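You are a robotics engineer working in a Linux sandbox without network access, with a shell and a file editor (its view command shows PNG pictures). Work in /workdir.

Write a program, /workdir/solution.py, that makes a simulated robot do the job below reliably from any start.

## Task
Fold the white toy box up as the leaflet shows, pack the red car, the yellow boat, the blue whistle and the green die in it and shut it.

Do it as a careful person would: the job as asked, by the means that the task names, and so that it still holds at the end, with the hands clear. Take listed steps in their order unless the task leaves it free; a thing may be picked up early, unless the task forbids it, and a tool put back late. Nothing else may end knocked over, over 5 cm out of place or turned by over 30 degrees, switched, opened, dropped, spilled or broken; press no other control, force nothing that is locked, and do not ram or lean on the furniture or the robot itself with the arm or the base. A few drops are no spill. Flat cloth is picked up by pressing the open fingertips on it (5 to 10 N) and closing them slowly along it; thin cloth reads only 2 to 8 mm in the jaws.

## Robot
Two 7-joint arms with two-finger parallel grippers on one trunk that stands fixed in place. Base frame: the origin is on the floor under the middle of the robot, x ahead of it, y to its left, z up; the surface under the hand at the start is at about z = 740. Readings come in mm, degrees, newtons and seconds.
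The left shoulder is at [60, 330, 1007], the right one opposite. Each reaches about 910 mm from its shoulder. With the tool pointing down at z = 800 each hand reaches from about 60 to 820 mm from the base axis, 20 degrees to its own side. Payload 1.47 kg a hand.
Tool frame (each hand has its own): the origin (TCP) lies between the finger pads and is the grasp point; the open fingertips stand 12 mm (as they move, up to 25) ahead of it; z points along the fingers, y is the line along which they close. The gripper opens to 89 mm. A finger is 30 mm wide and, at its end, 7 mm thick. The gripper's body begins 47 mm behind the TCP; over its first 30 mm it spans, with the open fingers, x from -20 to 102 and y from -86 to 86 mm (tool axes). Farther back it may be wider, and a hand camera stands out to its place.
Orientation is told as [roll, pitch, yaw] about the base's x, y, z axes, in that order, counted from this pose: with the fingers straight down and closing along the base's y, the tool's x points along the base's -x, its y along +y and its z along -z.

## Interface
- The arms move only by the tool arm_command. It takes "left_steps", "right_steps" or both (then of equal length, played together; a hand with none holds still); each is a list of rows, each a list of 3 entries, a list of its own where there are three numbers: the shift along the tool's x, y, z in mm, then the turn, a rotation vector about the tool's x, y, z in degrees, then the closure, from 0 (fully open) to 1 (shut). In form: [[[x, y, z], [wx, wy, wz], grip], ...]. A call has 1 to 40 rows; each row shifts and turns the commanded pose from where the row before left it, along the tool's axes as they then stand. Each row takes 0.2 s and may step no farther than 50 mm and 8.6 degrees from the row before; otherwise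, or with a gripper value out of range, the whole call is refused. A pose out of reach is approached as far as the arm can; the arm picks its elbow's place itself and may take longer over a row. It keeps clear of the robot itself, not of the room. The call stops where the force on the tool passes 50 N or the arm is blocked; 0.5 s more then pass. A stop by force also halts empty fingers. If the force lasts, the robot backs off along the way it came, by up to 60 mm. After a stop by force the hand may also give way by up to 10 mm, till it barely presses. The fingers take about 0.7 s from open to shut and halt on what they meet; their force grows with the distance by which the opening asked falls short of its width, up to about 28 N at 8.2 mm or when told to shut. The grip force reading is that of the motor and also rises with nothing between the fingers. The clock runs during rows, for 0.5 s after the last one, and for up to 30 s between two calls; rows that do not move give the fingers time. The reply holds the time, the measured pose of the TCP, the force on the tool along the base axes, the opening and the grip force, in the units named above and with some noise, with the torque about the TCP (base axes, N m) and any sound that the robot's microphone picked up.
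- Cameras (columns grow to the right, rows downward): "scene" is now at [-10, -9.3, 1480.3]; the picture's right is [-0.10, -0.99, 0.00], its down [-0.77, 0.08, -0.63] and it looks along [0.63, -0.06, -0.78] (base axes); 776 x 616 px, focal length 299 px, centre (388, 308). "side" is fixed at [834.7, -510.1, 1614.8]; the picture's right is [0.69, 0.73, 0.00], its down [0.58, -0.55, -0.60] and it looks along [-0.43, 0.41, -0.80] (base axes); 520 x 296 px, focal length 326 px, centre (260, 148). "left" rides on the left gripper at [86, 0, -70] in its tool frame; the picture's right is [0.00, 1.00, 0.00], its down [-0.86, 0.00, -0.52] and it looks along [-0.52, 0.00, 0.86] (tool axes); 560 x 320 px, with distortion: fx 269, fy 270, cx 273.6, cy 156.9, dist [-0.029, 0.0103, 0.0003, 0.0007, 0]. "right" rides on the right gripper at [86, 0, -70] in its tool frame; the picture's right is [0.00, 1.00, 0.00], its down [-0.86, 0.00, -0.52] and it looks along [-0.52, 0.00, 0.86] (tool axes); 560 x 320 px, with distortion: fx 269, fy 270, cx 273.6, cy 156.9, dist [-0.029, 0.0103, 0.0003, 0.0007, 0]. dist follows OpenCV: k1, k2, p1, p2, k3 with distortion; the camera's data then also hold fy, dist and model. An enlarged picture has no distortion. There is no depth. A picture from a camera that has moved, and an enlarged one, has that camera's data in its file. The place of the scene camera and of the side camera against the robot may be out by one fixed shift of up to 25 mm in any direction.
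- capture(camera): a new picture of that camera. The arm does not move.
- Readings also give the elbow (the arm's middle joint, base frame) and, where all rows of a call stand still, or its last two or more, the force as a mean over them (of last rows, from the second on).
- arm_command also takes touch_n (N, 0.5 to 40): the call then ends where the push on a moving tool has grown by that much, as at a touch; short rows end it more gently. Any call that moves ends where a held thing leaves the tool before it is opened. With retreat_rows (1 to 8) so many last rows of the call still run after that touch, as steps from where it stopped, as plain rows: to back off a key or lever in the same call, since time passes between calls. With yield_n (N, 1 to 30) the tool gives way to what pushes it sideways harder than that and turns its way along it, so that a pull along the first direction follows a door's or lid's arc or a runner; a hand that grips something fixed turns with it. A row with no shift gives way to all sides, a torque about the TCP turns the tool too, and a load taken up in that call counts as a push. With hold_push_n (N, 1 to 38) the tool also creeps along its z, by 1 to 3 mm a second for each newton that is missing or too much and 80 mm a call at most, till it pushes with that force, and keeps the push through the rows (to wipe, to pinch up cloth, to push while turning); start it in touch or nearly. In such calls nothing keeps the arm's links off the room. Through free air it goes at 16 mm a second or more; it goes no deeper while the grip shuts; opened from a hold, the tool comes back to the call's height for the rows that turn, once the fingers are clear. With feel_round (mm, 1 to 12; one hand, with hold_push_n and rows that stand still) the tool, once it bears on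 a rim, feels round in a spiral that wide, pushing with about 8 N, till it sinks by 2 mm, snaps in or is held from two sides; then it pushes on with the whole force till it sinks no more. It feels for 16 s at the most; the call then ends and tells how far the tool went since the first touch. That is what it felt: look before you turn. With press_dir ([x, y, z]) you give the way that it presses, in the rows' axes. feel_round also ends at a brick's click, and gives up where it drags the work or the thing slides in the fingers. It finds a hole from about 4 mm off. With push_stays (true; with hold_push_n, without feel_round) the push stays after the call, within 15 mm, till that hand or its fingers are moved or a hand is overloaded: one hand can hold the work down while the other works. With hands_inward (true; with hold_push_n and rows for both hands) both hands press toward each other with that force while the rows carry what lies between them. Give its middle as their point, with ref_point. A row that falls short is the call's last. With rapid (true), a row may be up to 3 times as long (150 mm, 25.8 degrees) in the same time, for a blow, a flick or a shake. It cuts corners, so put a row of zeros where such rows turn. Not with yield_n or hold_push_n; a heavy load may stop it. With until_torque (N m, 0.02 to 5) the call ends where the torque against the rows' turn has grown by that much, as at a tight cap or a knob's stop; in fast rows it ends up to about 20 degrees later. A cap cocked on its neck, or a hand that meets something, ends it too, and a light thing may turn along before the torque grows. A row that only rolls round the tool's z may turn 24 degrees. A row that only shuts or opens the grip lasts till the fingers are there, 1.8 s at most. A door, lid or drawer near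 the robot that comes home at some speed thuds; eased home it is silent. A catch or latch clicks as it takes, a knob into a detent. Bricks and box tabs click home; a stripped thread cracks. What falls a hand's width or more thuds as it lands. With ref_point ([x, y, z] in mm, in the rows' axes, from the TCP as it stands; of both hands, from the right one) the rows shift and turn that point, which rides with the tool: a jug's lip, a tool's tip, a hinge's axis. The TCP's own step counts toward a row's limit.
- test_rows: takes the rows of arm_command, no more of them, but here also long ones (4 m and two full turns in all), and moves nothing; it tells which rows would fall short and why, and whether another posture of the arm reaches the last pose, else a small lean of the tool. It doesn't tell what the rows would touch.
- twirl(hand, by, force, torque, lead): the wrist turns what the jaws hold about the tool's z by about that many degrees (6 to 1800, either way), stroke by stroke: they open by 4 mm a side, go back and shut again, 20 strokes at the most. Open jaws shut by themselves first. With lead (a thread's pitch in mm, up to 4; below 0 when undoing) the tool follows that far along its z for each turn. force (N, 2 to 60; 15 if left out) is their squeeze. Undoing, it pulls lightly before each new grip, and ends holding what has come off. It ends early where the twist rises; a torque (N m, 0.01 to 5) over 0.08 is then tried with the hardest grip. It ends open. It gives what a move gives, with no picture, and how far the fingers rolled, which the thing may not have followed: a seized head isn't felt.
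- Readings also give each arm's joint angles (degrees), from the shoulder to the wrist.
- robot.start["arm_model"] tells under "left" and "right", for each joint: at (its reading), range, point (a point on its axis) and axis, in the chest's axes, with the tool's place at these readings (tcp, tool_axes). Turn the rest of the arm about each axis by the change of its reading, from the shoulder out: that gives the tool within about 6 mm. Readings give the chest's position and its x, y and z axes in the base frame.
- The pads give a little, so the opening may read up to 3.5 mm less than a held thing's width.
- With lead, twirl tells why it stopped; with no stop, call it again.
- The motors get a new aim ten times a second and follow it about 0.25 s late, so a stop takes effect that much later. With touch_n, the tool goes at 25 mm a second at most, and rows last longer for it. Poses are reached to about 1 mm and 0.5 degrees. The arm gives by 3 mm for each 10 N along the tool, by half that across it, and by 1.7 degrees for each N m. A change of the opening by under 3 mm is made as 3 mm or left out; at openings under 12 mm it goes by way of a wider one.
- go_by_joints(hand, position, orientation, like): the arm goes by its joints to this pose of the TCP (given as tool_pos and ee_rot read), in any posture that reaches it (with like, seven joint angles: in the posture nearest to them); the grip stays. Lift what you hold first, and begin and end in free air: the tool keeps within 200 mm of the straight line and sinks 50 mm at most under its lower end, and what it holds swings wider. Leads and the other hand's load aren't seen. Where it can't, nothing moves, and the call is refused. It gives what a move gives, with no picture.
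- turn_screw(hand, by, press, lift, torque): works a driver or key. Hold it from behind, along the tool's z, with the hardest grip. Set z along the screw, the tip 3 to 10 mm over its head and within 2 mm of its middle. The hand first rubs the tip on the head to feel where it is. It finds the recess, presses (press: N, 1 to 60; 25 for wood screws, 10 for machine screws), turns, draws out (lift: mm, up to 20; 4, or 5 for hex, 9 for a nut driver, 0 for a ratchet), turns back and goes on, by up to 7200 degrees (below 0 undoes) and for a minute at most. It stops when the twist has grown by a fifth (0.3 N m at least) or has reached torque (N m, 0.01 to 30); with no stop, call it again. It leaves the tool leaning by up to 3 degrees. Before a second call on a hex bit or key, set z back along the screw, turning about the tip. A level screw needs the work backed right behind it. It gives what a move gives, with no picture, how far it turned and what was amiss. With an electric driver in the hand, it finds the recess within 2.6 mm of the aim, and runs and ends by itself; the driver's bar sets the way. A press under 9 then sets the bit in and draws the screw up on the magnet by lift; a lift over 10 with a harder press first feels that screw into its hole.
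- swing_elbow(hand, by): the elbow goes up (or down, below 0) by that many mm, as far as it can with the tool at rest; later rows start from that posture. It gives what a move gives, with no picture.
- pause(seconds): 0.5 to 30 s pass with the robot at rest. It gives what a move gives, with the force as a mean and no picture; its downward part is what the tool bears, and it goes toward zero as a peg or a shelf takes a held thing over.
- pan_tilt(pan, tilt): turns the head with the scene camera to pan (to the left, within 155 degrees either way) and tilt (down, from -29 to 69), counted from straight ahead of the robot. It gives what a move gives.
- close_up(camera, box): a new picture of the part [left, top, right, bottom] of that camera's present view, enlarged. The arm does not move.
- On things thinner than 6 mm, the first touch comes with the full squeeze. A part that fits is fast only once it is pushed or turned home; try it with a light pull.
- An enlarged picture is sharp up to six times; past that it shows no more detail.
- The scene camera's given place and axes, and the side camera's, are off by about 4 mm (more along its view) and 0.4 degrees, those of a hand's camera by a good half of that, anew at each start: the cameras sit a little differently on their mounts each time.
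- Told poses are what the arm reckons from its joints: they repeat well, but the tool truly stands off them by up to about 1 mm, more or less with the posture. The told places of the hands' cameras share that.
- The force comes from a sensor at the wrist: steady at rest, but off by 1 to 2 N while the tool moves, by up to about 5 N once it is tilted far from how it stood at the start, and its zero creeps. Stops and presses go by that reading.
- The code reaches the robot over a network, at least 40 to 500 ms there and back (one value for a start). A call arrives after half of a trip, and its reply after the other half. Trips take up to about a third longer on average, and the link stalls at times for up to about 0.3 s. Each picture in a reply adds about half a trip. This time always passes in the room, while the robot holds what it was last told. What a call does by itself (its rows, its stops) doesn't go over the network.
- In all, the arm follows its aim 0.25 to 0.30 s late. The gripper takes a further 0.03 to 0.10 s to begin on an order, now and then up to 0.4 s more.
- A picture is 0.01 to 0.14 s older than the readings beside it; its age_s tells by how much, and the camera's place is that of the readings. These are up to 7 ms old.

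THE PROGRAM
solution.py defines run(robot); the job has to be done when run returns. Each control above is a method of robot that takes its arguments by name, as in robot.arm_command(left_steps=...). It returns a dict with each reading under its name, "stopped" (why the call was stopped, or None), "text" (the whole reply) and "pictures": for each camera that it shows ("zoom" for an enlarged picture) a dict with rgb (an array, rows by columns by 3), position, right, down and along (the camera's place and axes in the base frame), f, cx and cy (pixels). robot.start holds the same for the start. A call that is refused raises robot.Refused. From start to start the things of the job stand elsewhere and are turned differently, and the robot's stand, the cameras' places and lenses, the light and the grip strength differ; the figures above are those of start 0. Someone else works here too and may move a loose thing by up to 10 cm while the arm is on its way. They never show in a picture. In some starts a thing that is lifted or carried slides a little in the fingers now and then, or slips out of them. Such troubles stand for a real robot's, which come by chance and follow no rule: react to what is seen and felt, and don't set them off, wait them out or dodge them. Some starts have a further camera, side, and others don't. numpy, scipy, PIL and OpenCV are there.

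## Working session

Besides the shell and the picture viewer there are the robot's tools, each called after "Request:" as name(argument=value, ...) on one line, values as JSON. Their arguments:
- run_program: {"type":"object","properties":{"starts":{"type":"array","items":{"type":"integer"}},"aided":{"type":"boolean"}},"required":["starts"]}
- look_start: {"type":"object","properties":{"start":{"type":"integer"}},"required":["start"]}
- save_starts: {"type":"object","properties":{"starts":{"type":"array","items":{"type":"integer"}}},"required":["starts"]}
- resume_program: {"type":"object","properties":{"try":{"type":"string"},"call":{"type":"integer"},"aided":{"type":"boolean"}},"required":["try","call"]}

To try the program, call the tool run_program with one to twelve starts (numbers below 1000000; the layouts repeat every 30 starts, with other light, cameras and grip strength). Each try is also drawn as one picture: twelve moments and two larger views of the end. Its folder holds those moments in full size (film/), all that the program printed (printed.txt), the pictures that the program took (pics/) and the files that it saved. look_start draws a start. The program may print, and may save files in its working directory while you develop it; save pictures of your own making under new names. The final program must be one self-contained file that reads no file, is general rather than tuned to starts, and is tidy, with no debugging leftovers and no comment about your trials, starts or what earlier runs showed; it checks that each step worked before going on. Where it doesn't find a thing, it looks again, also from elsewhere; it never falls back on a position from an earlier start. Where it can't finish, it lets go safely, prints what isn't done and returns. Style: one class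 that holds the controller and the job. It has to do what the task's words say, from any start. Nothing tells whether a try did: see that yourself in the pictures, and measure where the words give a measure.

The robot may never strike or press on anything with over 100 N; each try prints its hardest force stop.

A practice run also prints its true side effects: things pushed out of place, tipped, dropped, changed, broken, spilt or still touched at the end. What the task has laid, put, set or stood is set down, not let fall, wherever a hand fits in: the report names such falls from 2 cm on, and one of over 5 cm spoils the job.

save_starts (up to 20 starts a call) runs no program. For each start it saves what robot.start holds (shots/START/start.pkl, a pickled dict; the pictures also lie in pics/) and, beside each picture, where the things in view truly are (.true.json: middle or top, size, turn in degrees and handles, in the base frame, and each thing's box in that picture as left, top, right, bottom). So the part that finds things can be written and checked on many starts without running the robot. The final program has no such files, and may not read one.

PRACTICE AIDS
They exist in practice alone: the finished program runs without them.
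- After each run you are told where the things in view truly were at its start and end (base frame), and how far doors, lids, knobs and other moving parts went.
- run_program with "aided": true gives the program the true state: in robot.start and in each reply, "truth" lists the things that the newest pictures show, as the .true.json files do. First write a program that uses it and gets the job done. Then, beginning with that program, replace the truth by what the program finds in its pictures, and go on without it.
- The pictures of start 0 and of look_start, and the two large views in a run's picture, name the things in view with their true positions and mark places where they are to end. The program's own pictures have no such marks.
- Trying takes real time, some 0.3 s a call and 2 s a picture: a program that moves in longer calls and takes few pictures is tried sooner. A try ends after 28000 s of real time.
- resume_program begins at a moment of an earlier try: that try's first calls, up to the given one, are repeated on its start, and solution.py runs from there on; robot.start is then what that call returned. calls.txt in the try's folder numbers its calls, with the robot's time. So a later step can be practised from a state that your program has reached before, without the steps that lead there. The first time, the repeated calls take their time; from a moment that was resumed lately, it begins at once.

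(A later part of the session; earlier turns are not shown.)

```bash
cd /workdir && wc -l dev/job.py dev/aid.py && sed -n 1,330p dev/job.py
```

```text
 1277 dev/job.py
   81 dev/aid.py
 1358 total
import re

import cv2
import numpy as np
from scipy.spatial.transform import Rotation

UP = np.array([0.0, 0.0, 1.0])
DOWNWARD = np.diag([-1.0, 1.0, -1.0])
HANDS = ("left", "right")
OPEN = 89.0
FINGER = 15.0
PRY = 11.5
SHOULDER = {"left": np.array([60.0, 330.0, 1007.0]), "right": np.array([60.0, -330.0, 1007.0])}


# The blank, in mm from the middle of its floor: across it, and along it toward the lid.
# Each panel has its parent and its outline; the outline begins with the crease.
PANELS = {
    "floor": (None, [(-86, 72), (86, 72), (86, -72), (-86, -72)]),
    "front wall": ("floor", [(-86.5, -72), (86.5, -72), (86.5, -124.1), (-86.5, -124.1)]),
    "wall top": ("front wall", [(-86, -124.1), (86, -124.1), (86, -128.9), (-86, -128.9)]),
    "inner wall": ("wall top", [(-84, -128.9), (84, -128.9), (81, -180.5), (-81, -180.5)]),
    "back wall": (None, [(-86, 72), (86, 72), (86, 124.1), (-86, 124.1)]),
    "lid": ("back wall", [(-83.3, 124.1), (83.3, 124.1), (83.3, 261.1), (-83.3, 261.1)]),
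    "flap": ("lid", [(-78.5, 261.1), (78.5, 261.1), (66.5, 305.5), (-66.5, 305.5)]),
}
SIDES = {"near": -1, "far": 1}
PANELS.update({
    side + name: (parent.replace("*", side), [(sign * a, b) for a, b in outline])
    for side, sign in SIDES.items() for name, parent, outline in [
        (" side", "floor", [(86, -70.5), (86, 70.5), (138.3, 70.5), (138.3, -70.5)]),
        (" front ear", "* side", [(88, -69.7), (137, -69.7), (137, -110), (127, -130), (88, -130)]),
        (" back ear", "* side", [(88, 69.7), (137, 69.7), (137, 106.5), (127, 126.5), (88, 126.5)]),
        (" wing", "lid", [(82.5, 257), (82.5, 129), (100, 136), (114, 154), (127.5, 178), (127.5, 239)])]})
# Each toy's length, width and height, its hue from and to, and its place in the box.
TOYS = {"red car": ((52, 28, 19), (-15, 14), (32, -26)), "yellow boat": ((55, 26, 20), (39, 68), (-32, -22)),
        "blue whistle": ((48, 24, 17), (175, 230), (32, 33)), "green die": ((20, 20, 20), (75, 135), (-32, 38))}
POSE = {"x": 30.0, "y": 30.0, "yaw": 10.0}
MOUNT = ("dx", "dy", "dz", "rx", "ry", "rz")


def unit(v):
    v = np.asarray(v, float)
    return v / np.linalg.norm(v)


def turn(axis, degrees):
    return Rotation.from_rotvec(unit(axis) * np.radians(degrees)).as_matrix()


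def cos(degrees):
    return np.cos(np.radians(degrees))


def sin(degrees):
    return np.sin(np.radians(degrees))


def heading(v):
    return np.degrees(np.arctan2(v[1], v[0]))


def tool_frame(camera, toward=None, lean=0.0):
    """Fingers down, hand camera on the side `camera`, wrist leaning `toward`."""
    x = unit([camera[0], camera[1], 0.0])
    frame = np.column_stack([x, np.cross(-UP, x), -UP])
    return frame if not lean else turn(np.cross(UP, toward), lean) @ frame


def tip_reach(width):
    """How far the fingertips stand ahead of the TCP at this opening."""
    return np.sqrt(55.0 ** 2 - (width / 2 - 8.2) ** 2) - 30.8


def project(picture, points):
    """Pixel of each base-frame point."""
    rays = np.asarray(points, float) - picture["position"]
    depth = np.maximum(rays @ picture["along"], 1.0)
    x, y = rays @ picture["right"] / depth, rays @ picture["down"] / depth
    if picture.get("dist") is not None:
        k1, k2, p1, p2, k3 = picture["dist"]
        r2 = np.minimum(x * x + y * y, 2.0)
        gain = 1 + r2 * (k1 + r2 * (k2 + r2 * k3))
        x, y = x * gain + 2 * p1 * x * y + p2 * (r2 + 2 * x * x), y * gain + p1 * (r2 + 2 * y * y) + 2 * p2 * x * y
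    return np.stack([picture["f"] * x + picture["cx"], picture.get("fy", picture["f"]) * y + picture["cy"]], -1)


def sample(image, pixels):
    pixels = (pixels - 0.5).astype(np.float32)
    return cv2.remap(image, pixels[..., 0], pixels[..., 1], cv2.INTER_LINEAR)


def remounted(picture, model):
    """The picture with its camera shifted and turned by the model's mount errors."""
    errors = np.array([model.get(k, 0.0) for k in MOUNT])
    spin = Rotation.from_rotvec(errors[3:], degrees=True).as_matrix()
    return {**picture, "position": picture["position"] + errors[:3], **{k: spin @ picture[k] for k in ("right", "down", "along")}}


def hinge(outline, degrees):
    """The motion that folds a panel up about its crease."""
    start, end, beyond = (np.r_[corner, 0.0] for corner in outline[:3])
    axis = (end - start) * np.sign(np.cross(end - start, beyond - start)[2])
    motion = np.eye(4)
    motion[:3, :3] = cv2.Rodrigues(unit(axis) * np.radians(degrees))[0]
    motion[:3, 3] = start - motion[:3, :3] @ start
    return motion


def family(name):
    """A panel and all that hang on it."""
    return [name] + [panel for child, (parent, _) in PANELS.items() if parent == name for panel in family(child)]


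def rim(outline):
    """Points round a panel, with the outward direction at each."""
    corners = np.array(outline, float)
    points, normals = [], []
    for start, end in zip(corners, np.roll(corners, -1, 0)):
        count = int(np.linalg.norm(end - start) / 6)
        normal = unit([end[1] - start[1], start[0] - end[0]])
        points += [start + (end - start) * (i + 1) / (count + 1) for i in range(count)]
        normals += [normal * np.sign(normal @ (start - corners.mean(0)))] * count
    return np.array(points), np.array(normals)


class Trouble(Exception):
    """A step did not work."""


class Job:
    def __init__(self, robot):
        self.robot = robot
        self.state = dict(robot.start)
        self.table = 740.0
        self.pressed = {}
        self.mount = {}
        self.gains = {}
        self.toys = {}
        self.clicks = 0
        self.box = {"x": 500.0, "y": 0.0, "yaw": 90.0, **dict.fromkeys(PANELS, 0.0)}
        self.seen = dict(self.box)
        self.grid = self.ground((100, -700), (1100, 700), 4.0)
        self.room = np.ones(self.grid.shape[:2])
        rims = [rim(outline) for _, outline in PANELS.values()]
        self.rim_point, self.rim_normal = (np.vstack(part) for part in zip(*rims))
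        self.rim_panel = np.concatenate([[i] * len(points) for i, (points, _) in enumerate(rims)])
        self.aim = {h: self.pose(h) for h in HANDS}
        self.width = {h: float(np.clip(self.state[h + "_gripper_width"], 0, OPEN)) for h in HANDS}

    # ------------------------------------------------------------ motion
    def call(self, control, **arguments):
        try:
            reply = getattr(self.robot, control)(**arguments)
        except self.robot.Refused as refusal:
            raise Trouble("%s was refused: %s" % (control, refusal))
        self.state.update(reply)
        self.clicks += str(reply.get("heard")).count("click")
        if reply.get("stopped"):
            self.aim = {hand: self.pose(hand) for hand in HANDS}
            self.pressed = dict.fromkeys(self.pressed, np.zeros(3))
        return reply

    def pose(self, hand):
        angles = Rotation.from_euler("xyz", self.state[hand + "_ee_rot"], degrees=True)
        return np.array(self.state[hand + "_tool_pos"], float), angles.as_matrix() @ DOWNWARD

    def force(self, hand):
        return np.array(self.state[hand + "_force"], float)

    def tip(self, hand):
        place, frame = self.pose(hand)
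        return place + frame[:, 2] * tip_reach(self.state[hand + "_gripper_width"])

    def split(self, hand, frame):
        """A tool frame as (lean vector, heading of the camera), clear of the wrist's dead angle."""
        axis = np.cross(-UP, frame[:, 2])
        size = np.linalg.norm(axis)
        lean = axis / max(size, 1e-9) * np.arctan2(size, -frame[2, 2])
        azimuth = heading(Rotation.from_rotvec(-lean).apply(frame[:, 0]))
        dead = 160.0 if hand == "left" else 200.0
        return np.r_[lean, (azimuth - dead) % 360 + dead - 360]

    def between(self, hand, first, last, share):
        """A frame on the way from one to another."""
        mix = self.split(hand, first) * (1 - share) + self.split(hand, last) * share
        return Rotation.from_rotvec(mix[:3]).as_matrix() @ tool_frame([cos(mix[3]), sin(mix[3])])

    def rows(self, hand, way, speed):
        """Rows through waypoints (fingertip place, frame, opening), the waypoint of each row, and the last pose."""
        (place, frame), width = self.aim[hand], self.width[hand]
        rows, legs = [], []
        for leg, (goal, goal_frame, goal_width) in enumerate(way):
            start, start_frame, start_width = place + frame[:, 2] * tip_reach(width), frame, width
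            change = self.split(hand, goal_frame) - self.split(hand, frame)
            swing = np.degrees(np.linalg.norm(change[:3])) + abs(change[3])
            count = int(np.ceil(max(np.linalg.norm(goal - start) / (0.2 * speed), abs(goal_width - width) / (0.2 * speed),
                                    swing / min(8.0, 0.2 * speed), 1.0)))
            for share in np.arange(1, count + 1) / count:
                new_frame = self.between(hand, start_frame, goal_frame, share)
                width = start_width + (goal_width - start_width) * share
                new_place = start + (goal - start) * share - new_frame[:, 2] * tip_reach(width)
                rows.append([(frame.T @ (new_place - place)).tolist(),
                             Rotation.from_matrix(frame.T @ new_frame).as_rotvec(degrees=True).tolist(),
                             float(np.clip(1 - width / OPEN, 0, 1))])
                legs.append(leg)
                place, frame = new_place, new_frame
        return rows, legs, (place, frame)

    def move(self, hand, *way, speed=200.0, loose=8.0, **options):
        """Go through waypoints, also when something slides out of the fingers on the way.

        Returns whether a touch ended the move; any other stop, or a miss by over `loose` mm, is trouble."""
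        for _ in range(5):
            rows, legs, end = self.rows(hand, way, speed)
            for first in range(0, len(rows), 40):
                stop = self.call("arm_command", **{hand + "_steps": rows[first:first + 40]}, **options)["stopped"]
                if stop:
                    break
            row = re.search(r"row (\d+)", stop or "")
            done = min(first + int(row[1]), len(rows)) - 1 if row else len(rows) - 1
            self.width[hand] = OPEN * (1 - rows[done][2])
            if not stop or "left the tool" not in stop:
                break
            way = way[legs[done]:]
        miss = np.linalg.norm(self.pose(hand)[0] - end[0])
        if not stop and miss <= loose:
            self.aim[hand] = end
            return False
        self.settle(hand)
        if stop and "touch_n" in options:
            return True
        raise Trouble("the %s hand did not get there: %s" % (hand, stop or "%.0f mm short" % miss))

    def aimed(self, hand):
        place, frame = self.aim[hand]
        return place + frame[:, 2] * tip_reach(self.width[hand]), frame, self.width[hand]

    def shift(self, hand, by, **options):
        tip, frame, width = self.aimed(hand)
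        return self.move(hand, (tip + by, frame, width), **options)

    def settle(self, hand):
        """Take the measured pose of an unloaded hand as its aim."""
        self.aim[hand] = self.pose(hand)

    def jaws(self, hand, width):
        self.width[hand] = width
        self.call("arm_command", **{hand + "_steps": [[[0, 0, 0], [0, 0, 0], 1 - width / OPEN]]})
        return self.state[hand + "_gripper_width"]

    def push(self, hand, direction, newtons, steps, **options):
        """Force-controlled push along `direction` while the tool makes these steps."""
        frame = self.aim[hand][1]
        grip = 1 - self.width[hand] / OPEN
        rows = [[(frame.T @ step).tolist(), [0, 0, 0], grip] for step in steps]
        reply = self.call("arm_command", **{hand + "_steps": rows}, hold_push_n=newtons,
                          press_dir=(frame.T @ direction).tolist(), **options)
        self.aim[hand] = (self.pose(hand)[0], frame)
        return reply

    def rise(self, hand):
        """Go up clear of the box. Returns the height that is clear of it."""
        level = self.box_top() + 85
        if self.aimed(hand)[0][2] < level - 5:
            self.shift(hand, (level - self.aimed(hand)[0][2]) * UP, loose=100)
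        return level

    def fly(self, hand, tip, frame):
        """Go through free air by the joints, which leaves the elbow up and not swung out."""
        place = tip - frame[:, 2] * tip_reach(self.width[hand])
        side, arm = np.sign(SHOULDER[hand][1]), heading(place - 250 * frame[:, 2] - SHOULDER[hand])
        reply = self.call("go_by_joints", hand=hand, position=place.tolist(),
                          orientation=Rotation.from_matrix(frame @ DOWNWARD).as_euler("xyz", degrees=True).tolist(),
                          like=[-side * arm, 0.0, 0.0, 100.0, 0.0, 75.0, side * (self.split(hand, frame)[3] - arm)])
        self.settle(hand)
        if reply["stopped"]:
            raise Trouble("the %s hand did not get there: %s" % (hand, reply["stopped"]))

    def travel(self, hand, goal, frame, width):
        """Up, across the box and down to a fingertip place, slowing as it comes near."""
        over = np.r_[goal[:2], max(self.rise(hand), goal[2])]
        self.fly(hand, over, self.within_reach(hand, over, frame))
        way = [(goal + height * UP, frame, width) for height in (50, 14, 4, 0) if goal[2] + height <= over[2]]
        self.move(hand, (*self.aimed(hand)[:2], width), *way)

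    def within_reach(self, hand, tip, frame):
        """The frame, leant as far as needed to reach the tip with the wrist no farther out than the shoulder."""
        side = np.sign(SHOULDER[hand][1])
        for _ in range(22):
            wrist = tip - 271 * frame[:, 2] - SHOULDER[hand]
            if np.linalg.norm(wrist) > 705:
                frame = turn(np.cross(UP, SHOULDER[hand] - tip), 2) @ frame
            elif side * wrist[1] > 5:
                frame = turn([side, 0, 0], 2) @ frame
        return frame

    def nearest_hand(self, place):
        return min(HANDS, key=lambda hand: np.linalg.norm(place[:2] - SHOULDER[hand][:2]))

    def elbow_out(self, hand):
        """How far the elbow stands outside the upright plane through shoulder and wrist."""
        place, frame = self.pose(hand)
        normal = unit(np.cross(UP, place - 250 * frame[:, 2] - SHOULDER[hand]))
        return (np.array(self.state[hand + "_elbow"]) - SHOULDER[hand]) @ normal * (1 if hand == "left" else -1)

    def tuck_elbow(self, hand):
        if self.elbow_out(hand) > 20:
            self.call("swing_elbow", hand=hand, by=150)

    def withdraw(self, hand):
        """Stop pressing, rise and park the arm out of the scene camera's way."""
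        if hand in self.pressed:
            self.let_up(hand)
        park = np.array([400.0, SHOULDER[hand][1] * 0.95, self.table + 280])
        if np.linalg.norm(self.tip(hand) - park) > 20:
            self.rise(hand)
            self.fly(hand, park, tool_frame([1, 0]))

    def wait(self, seconds):
        self.call("pause", seconds=seconds)

    # ------------------------------------------------------------ seeing the box
    def panel_frames(self, model):
        """Each panel's motion from the flat drawing to the base frame."""
        along = np.array([cos(model["yaw"]), sin(model["yaw"]), 0.0])
        base = np.eye(4)
        base[:3] = np.column_stack([np.cross(along, UP) * np.sign(along[1]), along, UP, [model["x"], model["y"], self.table + 0.8]])
        frames = {None: base}
        for name, (parent, outline) in PANELS.items():
```

```bash
cd /workdir && sed -n 330,760p dev/job.py
```

```text
        for name, (parent, outline) in PANELS.items():
            frames[name] = frames[parent] @ hinge(outline, model[name])
        return np.array([frames[name] for name in PANELS])

    def behind_arms(self, picture, points):
        """Which points the arms hide from this camera."""
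        eye = picture["position"]
        rays = points - eye
        lengths = np.linalg.norm(rays, axis=-1)
        hidden = np.zeros(points.shape[:-1], bool)
        for hand in HANDS:
            place, frame = self.pose(hand)
            elbow, wrist = np.array(self.state[hand + "_elbow"]), place - 250 * frame[:, 2]
            jaw = frame[:, 1] * self.state[hand + "_gripper_width"] / 2
            links = [(place + side * jaw + 8 * frame[:, 2], place + side * jaw - 45 * frame[:, 2], 22) for side in (-1, 1)]
            if picture["camera"] != hand:
                links += [(place - 70 * frame[:, 2], wrist, 60), (wrist, elbow, 75), (elbow, SHOULDER[hand], 80),
                          (place + frame @ [86, 0, -70], place + frame @ [50, 0, -110], 30)]
            for start, end, radius in links:
                for ball in np.linspace(start, end, int(np.linalg.norm(end - start) / radius * 2) + 2) - eye:
                    depth = rays @ ball / lengths
                    hidden |= (ball @ ball - depth ** 2 < radius ** 2) & (depth > 0) & (depth < lengths)
        return hidden

    def panel_hits(self, frames, eye, points):
        """For each panel and point, how far beyond the point the ray from the eye meets the panel."""
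        hits = []
        for frame, (_, outline) in zip(frames, PANELS.values()):
            start, rays = (eye - frame[:3, 3]) @ frame[:3, :3], (points - eye) @ frame[:3, :3]
            share = -start[2] / np.where(abs(rays[:, 2]) < 1e-6, 1e-6, rays[:, 2])
            corners = np.array(outline, float)
            edges, spots = np.roll(corners, -1, 0) - corners, (start + share[:, None] * rays)[:, None, :2] - corners
            turns = edges[:, 0] * spots[..., 1] - edges[:, 1] * spots[..., 0]
            inside = (turns > 0).all(1) | (turns < 0).all(1)
            hits.append(np.where(inside, (share - 1) * np.linalg.norm(rays, axis=1), np.inf))
        return np.array(hits)

    def edges(self, picture, model, span):
        """Where the model's visible edges should be, and how the picture darkens across them within `span` mm."""
        view, frames = remounted(picture, model), self.panel_frames(model)
        eye, own = view["position"], frames[self.rim_panel]
        facing = np.einsum("ij,ij->i", eye - own[:, :3, 3], own[:, :3, 2])
        flat = np.column_stack([self.rim_point, 0.8 * np.sign(facing), np.ones(len(own))])
        points = np.einsum("ijk,ik->ij", own[:, :3], flat)
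        outward = np.einsum("ijk,ik->ij", own[:, :3, :2], self.rim_normal)
        others = np.arange(len(PANELS))[:, None] != self.rim_panel
        covered = ((self.panel_hits(frames, eye, points - 2 * outward) < 0) & others).any(0)
        continued = ((self.panel_hits(frames, eye, points + 3 * outward) < 12) & others).any(0)
        pixels = project(view, points)
        normals = (project(view, points + np.cross(outward, own[:, :3, 2])) - pixels) @ [[0, -1], [1, 0]]
        normals *= np.sign(np.einsum("ij,ij->i", normals, project(view, points + outward) - pixels))[:, None]
        normals /= np.maximum(np.linalg.norm(normals, axis=1, keepdims=True), 1e-9)
        inside = ((pixels > 6) & (pixels < np.array(picture["rgb"].shape[1::-1]) - 6)).all(1)
        seen = inside & ~covered & ~continued & ~self.behind_arms(view, points)
        if seen.sum() < 25:
            raise Trouble("the box is hidden")
        distance = np.linalg.norm(points[seen] - eye, axis=1).mean()
        scale = view["f"] / distance
        offsets = np.arange(-int(2 * span * scale) - 4, int(2 * span * scale) + 5) / 2
        profile = sample(picture["white"], pixels[seen, None] + offsets[:, None] * normals[seen, None])
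        steps = (profile[:, :-6] - profile[:, 6:]) / (np.maximum(profile[:, :-6], profile[:, 6:]).clip(0) + 40)
        steps = np.where(points[seen, 2:] > self.table + 12, np.maximum(steps, -0.8 * steps), steps)
        best = np.argmax(steps * (1 - 0.5 * (offsets[3:-3] / offsets[-3]) ** 2), axis=1)
        peak = np.maximum(steps - 0.5 * steps[np.arange(len(best)), best, None], 0) * (abs(np.arange(steps.shape[1]) - best[:, None]) < 5)
        return {"panel": self.rim_panel[seen], "flat": flat[seen], "pixel": pixels[seen], "normal": normals[seen], "scale": scale,
                "offset": peak @ offsets[3:-3] / (peak.sum(1) + 1e-9), "strength": np.clip(steps.max(1) / 0.3 - 0.2, 0, 1),
                "evidence": (np.minimum(steps.max(1), 0.6) - 0.12) @ np.clip(5 * abs(facing[seen]) / distance, 0.4, 1)}

    def fit(self, picture, model, free, spans=(10, 7, 4, 3, 2, 2)):
        """Adjust the `free` values of the model (name: how far it may be off) to the edges in the picture."""
        names, spread = list(free), np.array(list(free.values()))
        model, first = dict(model), np.array([model.get(name, 0.0) for name in free])
        values = first.copy()
        for span in spans:
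            edges = self.edges(picture, model, span)

            def across_edges(trial):
                points = np.einsum("ijk,ik->ij", self.panel_frames(trial)[edges["panel"], :3], edges["flat"])
                return np.einsum("ij,ij->i", project(remounted(picture, trial), points) - edges["pixel"], edges["normal"])

            slopes = np.column_stack([across_edges({**model, name: value + 0.05}) / 0.05 for name, value in zip(names, values)])
            step = np.zeros(len(names))
            for tolerance in span * edges["scale"] * np.array([1, 0.5, 0.3, 0.2, 0.2]):
                weights = edges["strength"] / (1 + ((edges["offset"] - slopes @ step) / tolerance) ** 2) / tolerance ** 2 / 8
                step = np.linalg.solve((slopes.T * weights) @ slopes + np.diag(spread ** -2.0),
                                       (slopes.T * weights) @ edges["offset"] + (first - values) / spread ** 2)
            values = values + step
            model.update(zip(names, values))
        return model

    def support(self, picture, model):
        """The share of the model's visible edges that the picture bears out."""
        return self.edges(picture, model, 1.5)["strength"].mean()

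    def ground(self, low, high, step, height=0.0):
        """A grid of points over the table; its rows run along x."""
        x, y = np.meshgrid(np.arange(low[0], high[0], step), np.arange(low[1], high[1], step), indexing="ij")
        return np.stack([x, y, np.full_like(x, self.table + height, float)], -1)

    def silhouette(self, model, eye, grid):
        """The part of the grid that the box covers or hides from the eye."""
        mask = np.zeros(grid.shape[:2], np.uint8)
        for frame, (_, outline) in zip(self.panel_frames(model), PANELS.values()):
            rays = np.array(outline) @ frame[:3, :2].T + frame[:3, 3] - eye
            cells = (eye + rays * (grid[0, 0, 2] - eye[2]) / rays[:, 2:] - grid[0, 0]) / (grid[1, 0, 0] - grid[0, 0, 0])
            cv2.fillConvexPoly(mask, np.round(cells[:, 1::-1] * 16).astype(np.int32), 1, shift=4)
        return mask

    def search(self, picture, model, yaws):
        """The place and yaw at which the box, as now folded, best matches the white in the picture."""
        grid = self.ground((-150, -750), (1250, 750), 4.0)
        white = sample(picture["white"], project(picture, grid))
        white = np.clip(white / np.percentile(white, 97), 0, 1)
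        white[self.behind_arms(picture, grid) | (self.on_map(self.room, grid) < 1)] = 0.3
        middle, best = np.array([model["x"], model["y"]]), (-np.inf, model)
        for yaw in yaws:
            shape = self.silhouette({**model, "yaw": yaw}, picture["position"], self.ground(middle - 340, middle + 340, 4.0))
            outer, inner = cv2.dilate(shape, np.ones((7, 7))) - shape, shape - cv2.erode(shape, np.ones((7, 7)))
            scores = cv2.matchTemplate(white, (inner / inner.sum() - outer / outer.sum()).astype(np.float32), cv2.TM_CCORR)
            _, score, _, (column, row) = cv2.minMaxLoc(scores)
            if score > best[0]:
                best = score, {**model, "x": grid[row, column, 0] + 340, "y": grid[row, column, 1] + 340, "yaw": yaw}
        return best[1]

    def prepared(self, picture, camera):
        """A picture with its camera's data as arrays, the known mount error taken out and a whiteness channel."""
        rgb = picture["rgb"].astype(np.float32)
        picture = {**picture, **{k: np.array(picture[k], float) for k in ("position", "right", "down", "along")}}
        picture.update(camera=camera, white=cv2.GaussianBlur(2 * rgb[..., 2] - rgb[..., 0], (0, 0), 0.7))
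        return remounted(picture, self.mount) if camera == "scene" else picture

    def capture(self, camera):
        return self.prepared(self.call("capture", camera=camera)["pictures"][camera], camera)

    def close_up(self, points):
        """An enlarged scene picture that holds these points."""
        size = np.array(self.overview["rgb"].shape[1::-1])
        pixels = project(self.overview, points)
        half = size * np.clip((np.ptp(pixels, axis=0) / size).max() / 2, 1 / 12, 1 / 2)
        middle = np.clip((pixels.min(0) + pixels.max(0)) / 2, half, size - half)
        reply = self.call("close_up", camera="scene", box=np.r_[middle - half, middle + half].round().astype(int).tolist())
        return self.prepared(reply["pictures"]["zoom"], "scene")

    def corners(self, model):
        return np.vstack([np.array(outline) @ frame[:3, :2].T + frame[:3, 3]
                          for frame, (_, outline) in zip(self.panel_frames(model), PANELS.values())])

    def box_top(self):
        return max(self.corners(self.box)[:, 2].max(), self.table + 55)

    def set_box(self, model):
        """`along` points from the front wall to the lid; `across` away from the robot."""
        self.box = model
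        self.centre = np.array([model["x"], model["y"], self.table])
        self.along = np.array([cos(model["yaw"]), sin(model["yaw"]), 0.0])
        self.across = np.cross(self.along, UP) * np.sign(self.along[1])
        self.front_hand, self.lid_hand = HANDS if self.along[1] < 0 else HANDS[::-1]

    def at(self, a, b, z=0.0):
        return self.centre + a * self.across + b * self.along + z * UP

    def outward(self, hand):
        return self.along if hand == self.lid_hand else -self.along

    def box_picture(self, model):
        corners = self.corners(model)
        return self.close_up(np.vstack([corners + [45, 45, 0], corners - [45, 45, 0], corners + 90 * UP]))

    def follow(self, picture, model, moved):
        """The model fitted to the picture; the `moved` panels may stand at any angle."""
        if moved:
            model = self.fit(picture, model, POSE, spans=(8, 4, 3))
        for name in moved:
            angles = np.arange(-46.0 if "ear" in name else -1.0, 125, 3)
            merits = [self.edges(picture, {**model, name: angle}, 1.5)["evidence"] - 0.02 * abs(angle - model[name]) for angle in angles]
            model = {**model, name: angles[np.argmax(merits)]}
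        free = {name: 6.0 if name in moved else 1.5 for name in PANELS if name in moved or abs(model[name]) > 5}
        return self.fit(picture, model, {**POSE, **free}, spans=(4, 3, 2, 2) if moved else (10, 7, 4, 3, 2, 2))

    def likeliest(self, picture, model, names, guesses):
        """The best fit that begins at one of these sets of angles."""
        def merit(model, span=1.5):
            return (self.edges(picture, model, span)["strength"] - 0.5).sum()

        models = sorted(({**model, **dict(zip(names, guess))} for guess in guesses), key=lambda model: -merit(model, 4))
        free = {**POSE, **dict.fromkeys(names, 12.0)}
        return max((self.fit(picture, model, free, spans=(14, 10, 7, 4, 3, 2, 2)) for model in models[:4]), key=merit)

    def look(self, model, moved, guesses):
        """How well a new picture bears out the model once it is fitted, and that model."""
        picture = self.box_picture(model)
        for _ in range(3):
            model = self.likeliest(picture, model, moved, guesses) if guesses else self.follow(picture, model, moved)
            if (support := self.support(picture, model)) > 0.8:
                break
            model = self.fit(picture, model, POSE, spans=(16, 10, 7, 5))
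            moved = moved if guesses else (*moved, *(name for name in ("back wall", "lid") if name not in moved))
        return support, model

    def locate(self, *moved, guesses=()):
        """Find the box again. If it is not where and as expected, it is sought all over the table, also as last seen."""
        looks = [self.look(self.box, moved, guesses)]
        for model in (self.box, self.seen, self.box):
            if max(support for support, _ in looks) > (0.8 if len(looks) < 3 else 0.65):
                break
            if len(looks) == 3:
                for hand in HANDS:
                    self.withdraw(hand)
            whole = self.capture("scene")
            model = self.search(whole, model, model["yaw"] + np.arange(-45, 46, 3))
            looks.append(self.look(self.fit(whole, model, POSE, spans=(16, 10, 7, 5)), moved, guesses))
        support, model = max(looks, key=lambda look: look[0])
        if support <= 0.65:
            raise Trouble("the box cannot be made out")
        self.seen = dict(model)
        self.set_box(model)

    # ------------------------------------------------------------ survey
    def survey(self):
        """Find the blank, feel the table's height and tie the scene camera to the arms."""
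        for hand in HANDS:
            self.withdraw(hand)
        self.overview = self.capture("scene")
        model = self.search(self.overview, self.box, range(0, 360, 3))
        model = self.fit(self.overview, model, {**POSE, "dz": 20.0}, spans=(20, 14, 10, 7, 5))
        self.mount = {"dz": model.pop("dz")}
        self.overview = remounted(self.overview, self.mount)
        self.set_box(model)
        self.locate()
        self.feel_table()
        for _ in range(3):
            self.locate()
            before = self.centre
            views = [view for hand in HANDS for view in self.hand_views(hand)]
            self.locate()
            if len(views) > 1 and np.linalg.norm(self.centre - before) < 2:
                break
        else:
            raise Trouble("the hand cameras do not find the blank")
        self.set_box({**self.box, **{key: np.mean([model[key] for _, model in views]) for key in POSE}})
        picture = self.box_picture(self.box)
        model = self.fit(picture, self.box, {"dx": 30.0, "dy": 30.0}, spans=(45, 35, 25, 16, 10))
        model = self.fit(picture, model, dict(zip(MOUNT, (15, 15, 15, 0.4, 0.4, 0.4))))
        self.mount = {key: self.mount.get(key, 0.0) + model[key] for key in MOUNT}
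        self.overview = self.capture("scene")
        for picture in [self.overview] + [picture for picture, _ in views]:
            floor = np.array([[self.at(a, b, 2) for a in range(-70, 71, 10)] for b in range(-50, 110, 10)])
            colours = sample(picture["rgb"], project(picture, floor)).reshape(-1, 3)
            self.gains[picture["camera"]] = 1 / np.percentile(colours, 70, axis=0).astype(np.float32)
        self.edge = self.find_edge()
        self.map_table()

    def feel_table(self):
        hand = self.nearest_hand(self.centre)
        self.travel(hand, self.at(-20, 20, 35), tool_frame([1, 0]), 0.0)
        if not self.shift(hand, -60 * UP, speed=25, touch_n=6):
            raise Trouble("the finger does not meet the blank")
        self.pressed[hand] = self.press(hand, 4)
        self.table = self.tip(hand)[2] - 1.6
        self.withdraw(hand)

    def hand_views(self, hand):
        """Two looks at the blank from opposite sides, in whose mean the hand camera's own error cancels."""
        over = self.at(-50, 60, 200)
        reach = over[:2] - SHOULDER[hand][:2]
        over[:2] -= unit(reach) * max(np.linalg.norm(reach) - 600, 0)
        views = []
        for side in (-1, 1):
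            self.travel(hand, over, tool_frame([0, side]), 0.0)
            self.wait(0.5)
            picture = self.capture(hand)
            model = self.fit(picture, self.box, POSE, spans=(45, 35, 25, 16, 10, 7))
            model = self.fit(picture, model, {**POSE, **dict(zip(MOUNT, (0.1, 0.1, 3, 0.25, 0.25, 0.01)))}, spans=(7, 5, 4, 3, 3))
            if self.support(picture, model) > 0.7:
                views.append((picture, model))
        self.withdraw(hand)
        return views if len(views) == 2 else []

    def colours(self, picture, grid):
        """Hue, saturation and brightness over the grid, with the card as white."""
        return cv2.cvtColor(sample(picture["rgb"], project(picture, grid)) * self.gains[picture["camera"]], cv2.COLOR_RGB2HSV)

    def table_colours(self, picture, grid):
        """The colours over the grid, the table's own colour, and where the blank lies."""
        colours = self.colours(picture, grid)
        card = self.silhouette(self.box, picture["position"], grid)
        around = (cv2.dilate(card, np.ones((21, 21))) > card) & (colours[..., 2] > 0.1)
        return colours, np.median(colours[around], axis=0), cv2.dilate(card, np.ones((5, 5)))

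    def find_edge(self):
        """The x at which the table's colour begins."""
        grid = self.ground((50, -450), (self.centre[0] + 100, 450), 1.5)
        colours, table, card = self.table_colours(self.overview, grid)
        likeness = np.clip(1 - np.linalg.norm((colours - table) / [25, 0.4, 0.4 * table[2]], axis=-1), 0, 1)
        rise = ((likeness[4:] - likeness[:-4]) * (1 - card[2:-2])).sum(1)
        return grid[np.argmax(np.convolve(rise, np.ones(3), "same")) + 2, 0, 0]

    def map_table(self):
        """Find the toys, and how far each spot of the table is from anything else."""
        self.grid = self.ground((100, -700), (1100, 700), 4.0)
        colours, table, card = self.table_colours(self.overview, self.grid)
        bare = (abs(colours - table)[..., :2] < [10, 0.18]).all(-1) & (colours[..., 2] > 0.5 * table[2])
        free = cv2.medianBlur(bare.astype(np.uint8), 5) | card
        self.toy_ground = free.copy()
        for name in TOYS:
            free[np.linalg.norm(self.grid - self.find_toy(name)[0], axis=-1) < 48] = 1
        row = np.searchsorted(self.grid[:, 0, 0], self.edge + 16)
        free[:row] = free[row]
        blocked = cv2.morphologyEx(1 - free, cv2.MORPH_OPEN, np.ones((3, 3)))
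        self.room = 4 * cv2.distanceTransform(1 - blocked, cv2.DIST_L2, 5)

    def on_map(self, layer, places):
        cells = np.clip((np.asarray(places)[..., :2] - self.grid[0, 0, :2]) / 4, 0, np.array(layer.shape) - 1).round().astype(int)
        return layer[cells[..., 0], cells[..., 1]]

    # ------------------------------------------------------------ toys
    def toy_blobs(self, picture, name, low, high, step):
        """Patches with a toy's colour, the likeliest first, as (misfit in size, middle, long axis)."""
        (length, width, height), (first, last), _ = TOYS[name]
        grid = self.ground(low, high, step, 0.6 * height)
        hue, saturation, value = cv2.split(self.colours(picture, grid))
        mask = ((hue - first) % 360 < last - first) & (saturation > (0.4 if first < 45 else 0.22)) & (value > 0.2)
        mask = cv2.morphologyEx(cv2.medianBlur(mask.astype(np.uint8), 3), cv2.MORPH_CLOSE, np.ones((int(7 / step) | 1,) * 2))
        blobs = []
        for contour in cv2.findContours(mask, cv2.RETR_EXTERNAL, cv2.CHAIN_APPROX_NONE)[0]:
            _, sides, angle = cv2.minAreaRect(contour)
            moments = cv2.moments(contour)
            if moments["m00"] < 4:
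                continue
            angle += 90 * (sides[1] > sides[0])
            middle = np.r_[grid[0, 0, :2] + step * np.array([moments["m01"], moments["m10"]]) / moments["m00"], self.table]
            axis, ray = np.array([sin(angle), cos(angle), 0.0]), middle - picture["position"]
            smear = 0.5 * height * abs(np.array([ray @ axis, ray @ np.cross(UP, axis)]) / ray[2])
            size = step * (np.sort(sides)[::-1] + 1)
            blobs.append((abs(np.log(size / (smear + [length, width]))).sum(), middle, axis))
        return sorted(blobs, key=lambda blob: blob[0])

    def sighting(self, picture, name, near, radius):
        """A toy's middle and long axis if the picture shows it within `radius` of a place."""
        blobs = self.toy_blobs(picture, name, near[:2] - radius, near[:2] + radius, 1.0)
        return blobs[0][1:] if blobs and blobs[0][0] < 0.65 else None

    def find_toy(self, name):
        """Seek a toy with the scene camera and, if that fails, with the hand cameras."""
        low, high = (self.edge - 10, -650), (1000, 650)
        blobs = [blob for blob in self.toy_blobs(self.capture("scene"), name, low, high, 2.0) if blob[0] < 2]
        among_things = cv2.blur(1.0 - self.toy_ground, (31, 31))
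        for _, middle, _ in sorted(blobs, key=lambda blob: blob[0] + 3 * self.on_map(among_things, blob[1]))[:2]:
            picture = self.close_up(middle + 70 * np.array([[1, 1, 0], [1, -1, 0], [-1, 1, 0], [-1, -1, 0]]))
            if found := self.sighting(picture, name, middle, 60):
                self.toys[name] = found
                return found
        for y in sorted((-300, -100, 100, 300), key=lambda y: abs(y - self.toys.get(name, [self.centre])[0][1])):
            over = np.array([self.edge + 280, y, self.table + 260])
            hand = self.nearest_hand(over)
            self.travel(hand, over, self.within_reach(hand, over, tool_frame([1, 0], [-1, 0, 0], 15)), 0.0)
            found = self.sighting(self.capture(hand), name, over, 300)
            self.withdraw(hand)
            if found:
                self.toys[name] = found
                return found
        raise Trouble("the %s is not to be seen" % name)

    def grip_on(self, hand, name):
        """The fingertip place, frame and opening that take a toy with the gripper clear of what is round it."""
        (length, width, _), (middle, axis) = TOYS[name][0], self.toys[name]
        frames = self.panel_frames(self.box)[self.rim_panel]
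        things = [np.einsum("ijk,ik->ij", frames[:, :3, :2], self.rim_point) + frames[:, :3, 3]]
        things += [self.footprint(other) + 15 * UP for other in self.toys if other != name]
        things = np.vstack(things)
        things = things[things[:, 2] > self.table + 8]
        grips = []
        for spin in range(0, 360, 90):
            span, camera = length if spin % 180 else width, turn(UP, spin) @ axis
            for toward, lean in [(0, 0)] + [(toward, lean) for toward in range(0, 360, 45) for lean in (12, 24)]:
                frame = self.within_reach(hand, middle + 60 * UP, tool_frame(camera, turn(UP, toward) @ axis, lean))
                lift = FINGER * abs(frame[2, 0]) + (span / 2 + 10) * abs(frame[2, 1])
                tip = middle + (3 + lift) * UP
                x, y, z = ((things - tip) @ frame).T
                # How deep anything reaches into the fingers, the gripper's body or the camera.
                depth = max(np.minimum.reduce([x - back, front - x, side - abs(y), -z - above]).max(initial=0)
                            for back, front, side, above in [(-20, 20, span / 2 + 24, -20), (-42, 42, 92, 50), (0, 110, 50, 58)])
                body = tip + np.array([[0, 45, -80], [0, -45, -80], [70, 0, -80], [0, 0, -200]]) @ frame.T
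                cost = 4 * depth + np.maximum(45 - self.on_map(self.room, body), 0).sum() + 2 * lift + 0.8 * (span - width)
                grips.append((cost + 0.05 * abs(heading(camera)) + 100 * (abs(heading(camera)) > 130), tip, frame, span + 24.0))
        return min(grips, key=lambda grip: grip[0])[1:]

    def footprint(self, name):
        (length, width, _), (middle, axis) = TOYS[name][0], self.toys[name]
        return np.array([middle + a * length * axis + b * width * np.cross(UP, axis) for a in (-0.5, 0, 0.5) for b in (-0.5, 0, 0.5)])

    def pick(self, name):
        """Take a toy up. Returns the hand that holds it."""
        hand = self.nearest_hand(self.find_toy(name)[0])
        for _ in range(3):
            tip, frame, opening = self.grip_on(hand, name)
            self.travel(hand, tip - 90 * frame[:, 2], self.within_reach(hand, tip - 90 * frame[:, 2], frame), opening)
            found = self.sighting(self.capture(hand), name, tip, 150)
            if not found:
                raise Trouble("the hand camera does not show the " + name)
            self.toys[name], before = found, frame
            tip, frame, opening = self.grip_on(hand, name)
            if np.linalg.norm(self.tip(hand) + 90 * frame[:, 2] - tip) < 25 and np.trace(before.T @ frame) > 1 + 2 * cos(35):
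                break
        self.move(hand, (tip - 60 * frame[:, 2], frame, opening), (tip - 28 * frame[:, 2], frame, opening), speed=120)
        if self.move(hand, (tip, frame, opening), speed=25, touch_n=7):
            raise Trouble("a finger met something beside the " + name)
        if self.jaws(hand, 0.0) < 10:
            raise Trouble("the fingers missed the " + name)
        return hand

    def route(self, hand, start, goal):
        """Two stops on a short way that keeps over the table, clear of the raised lid and of what stands about."""
        a, b = np.moveaxis((self.grid - self.centre) @ np.column_stack([self.across, self.along]), -1, 0)
        near_lid = np.hypot(np.maximum(abs(a) - 83, 0), np.maximum(abs(b - 175) - 50, 0)) + 1000 * (self.box["back wall"] < 12)
        lacks = [110 - self.room, 105 - near_lid, self.edge + 70 - self.grid[..., 0],
                 np.linalg.norm((self.grid - SHOULDER[hand])[..., :2], axis=-1) - 720]
        toll = 1 + (np.maximum(lacks, 0) ** 2).sum(0) / 200

        def cost(here, there):
            return np.linalg.norm(there - here, axis=-1) * self.on_map(toll, np.linspace(here, there, 30)).mean(0)

        spots = np.vstack([start, goal, self.grid[::8, ::8][toll[::8, ::8] < 15]])
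        totals = np.array([cost(start, spot) + cost(spot, spots) for spot in spots]) + cost(spots, goal)
        return spots[list(np.unravel_index(np.argmin(totals), totals.shape))]

    def carry(self, hand, goal, height, camera):
        """Carry a toy low, with its underside at this height, and set it down."""
        tip, frame, _ = self.aimed(hand)
        hang = tip[2] - self.table + 28 * np.linalg.norm(frame[:2, 2])
        level = self.table + height + hang
```

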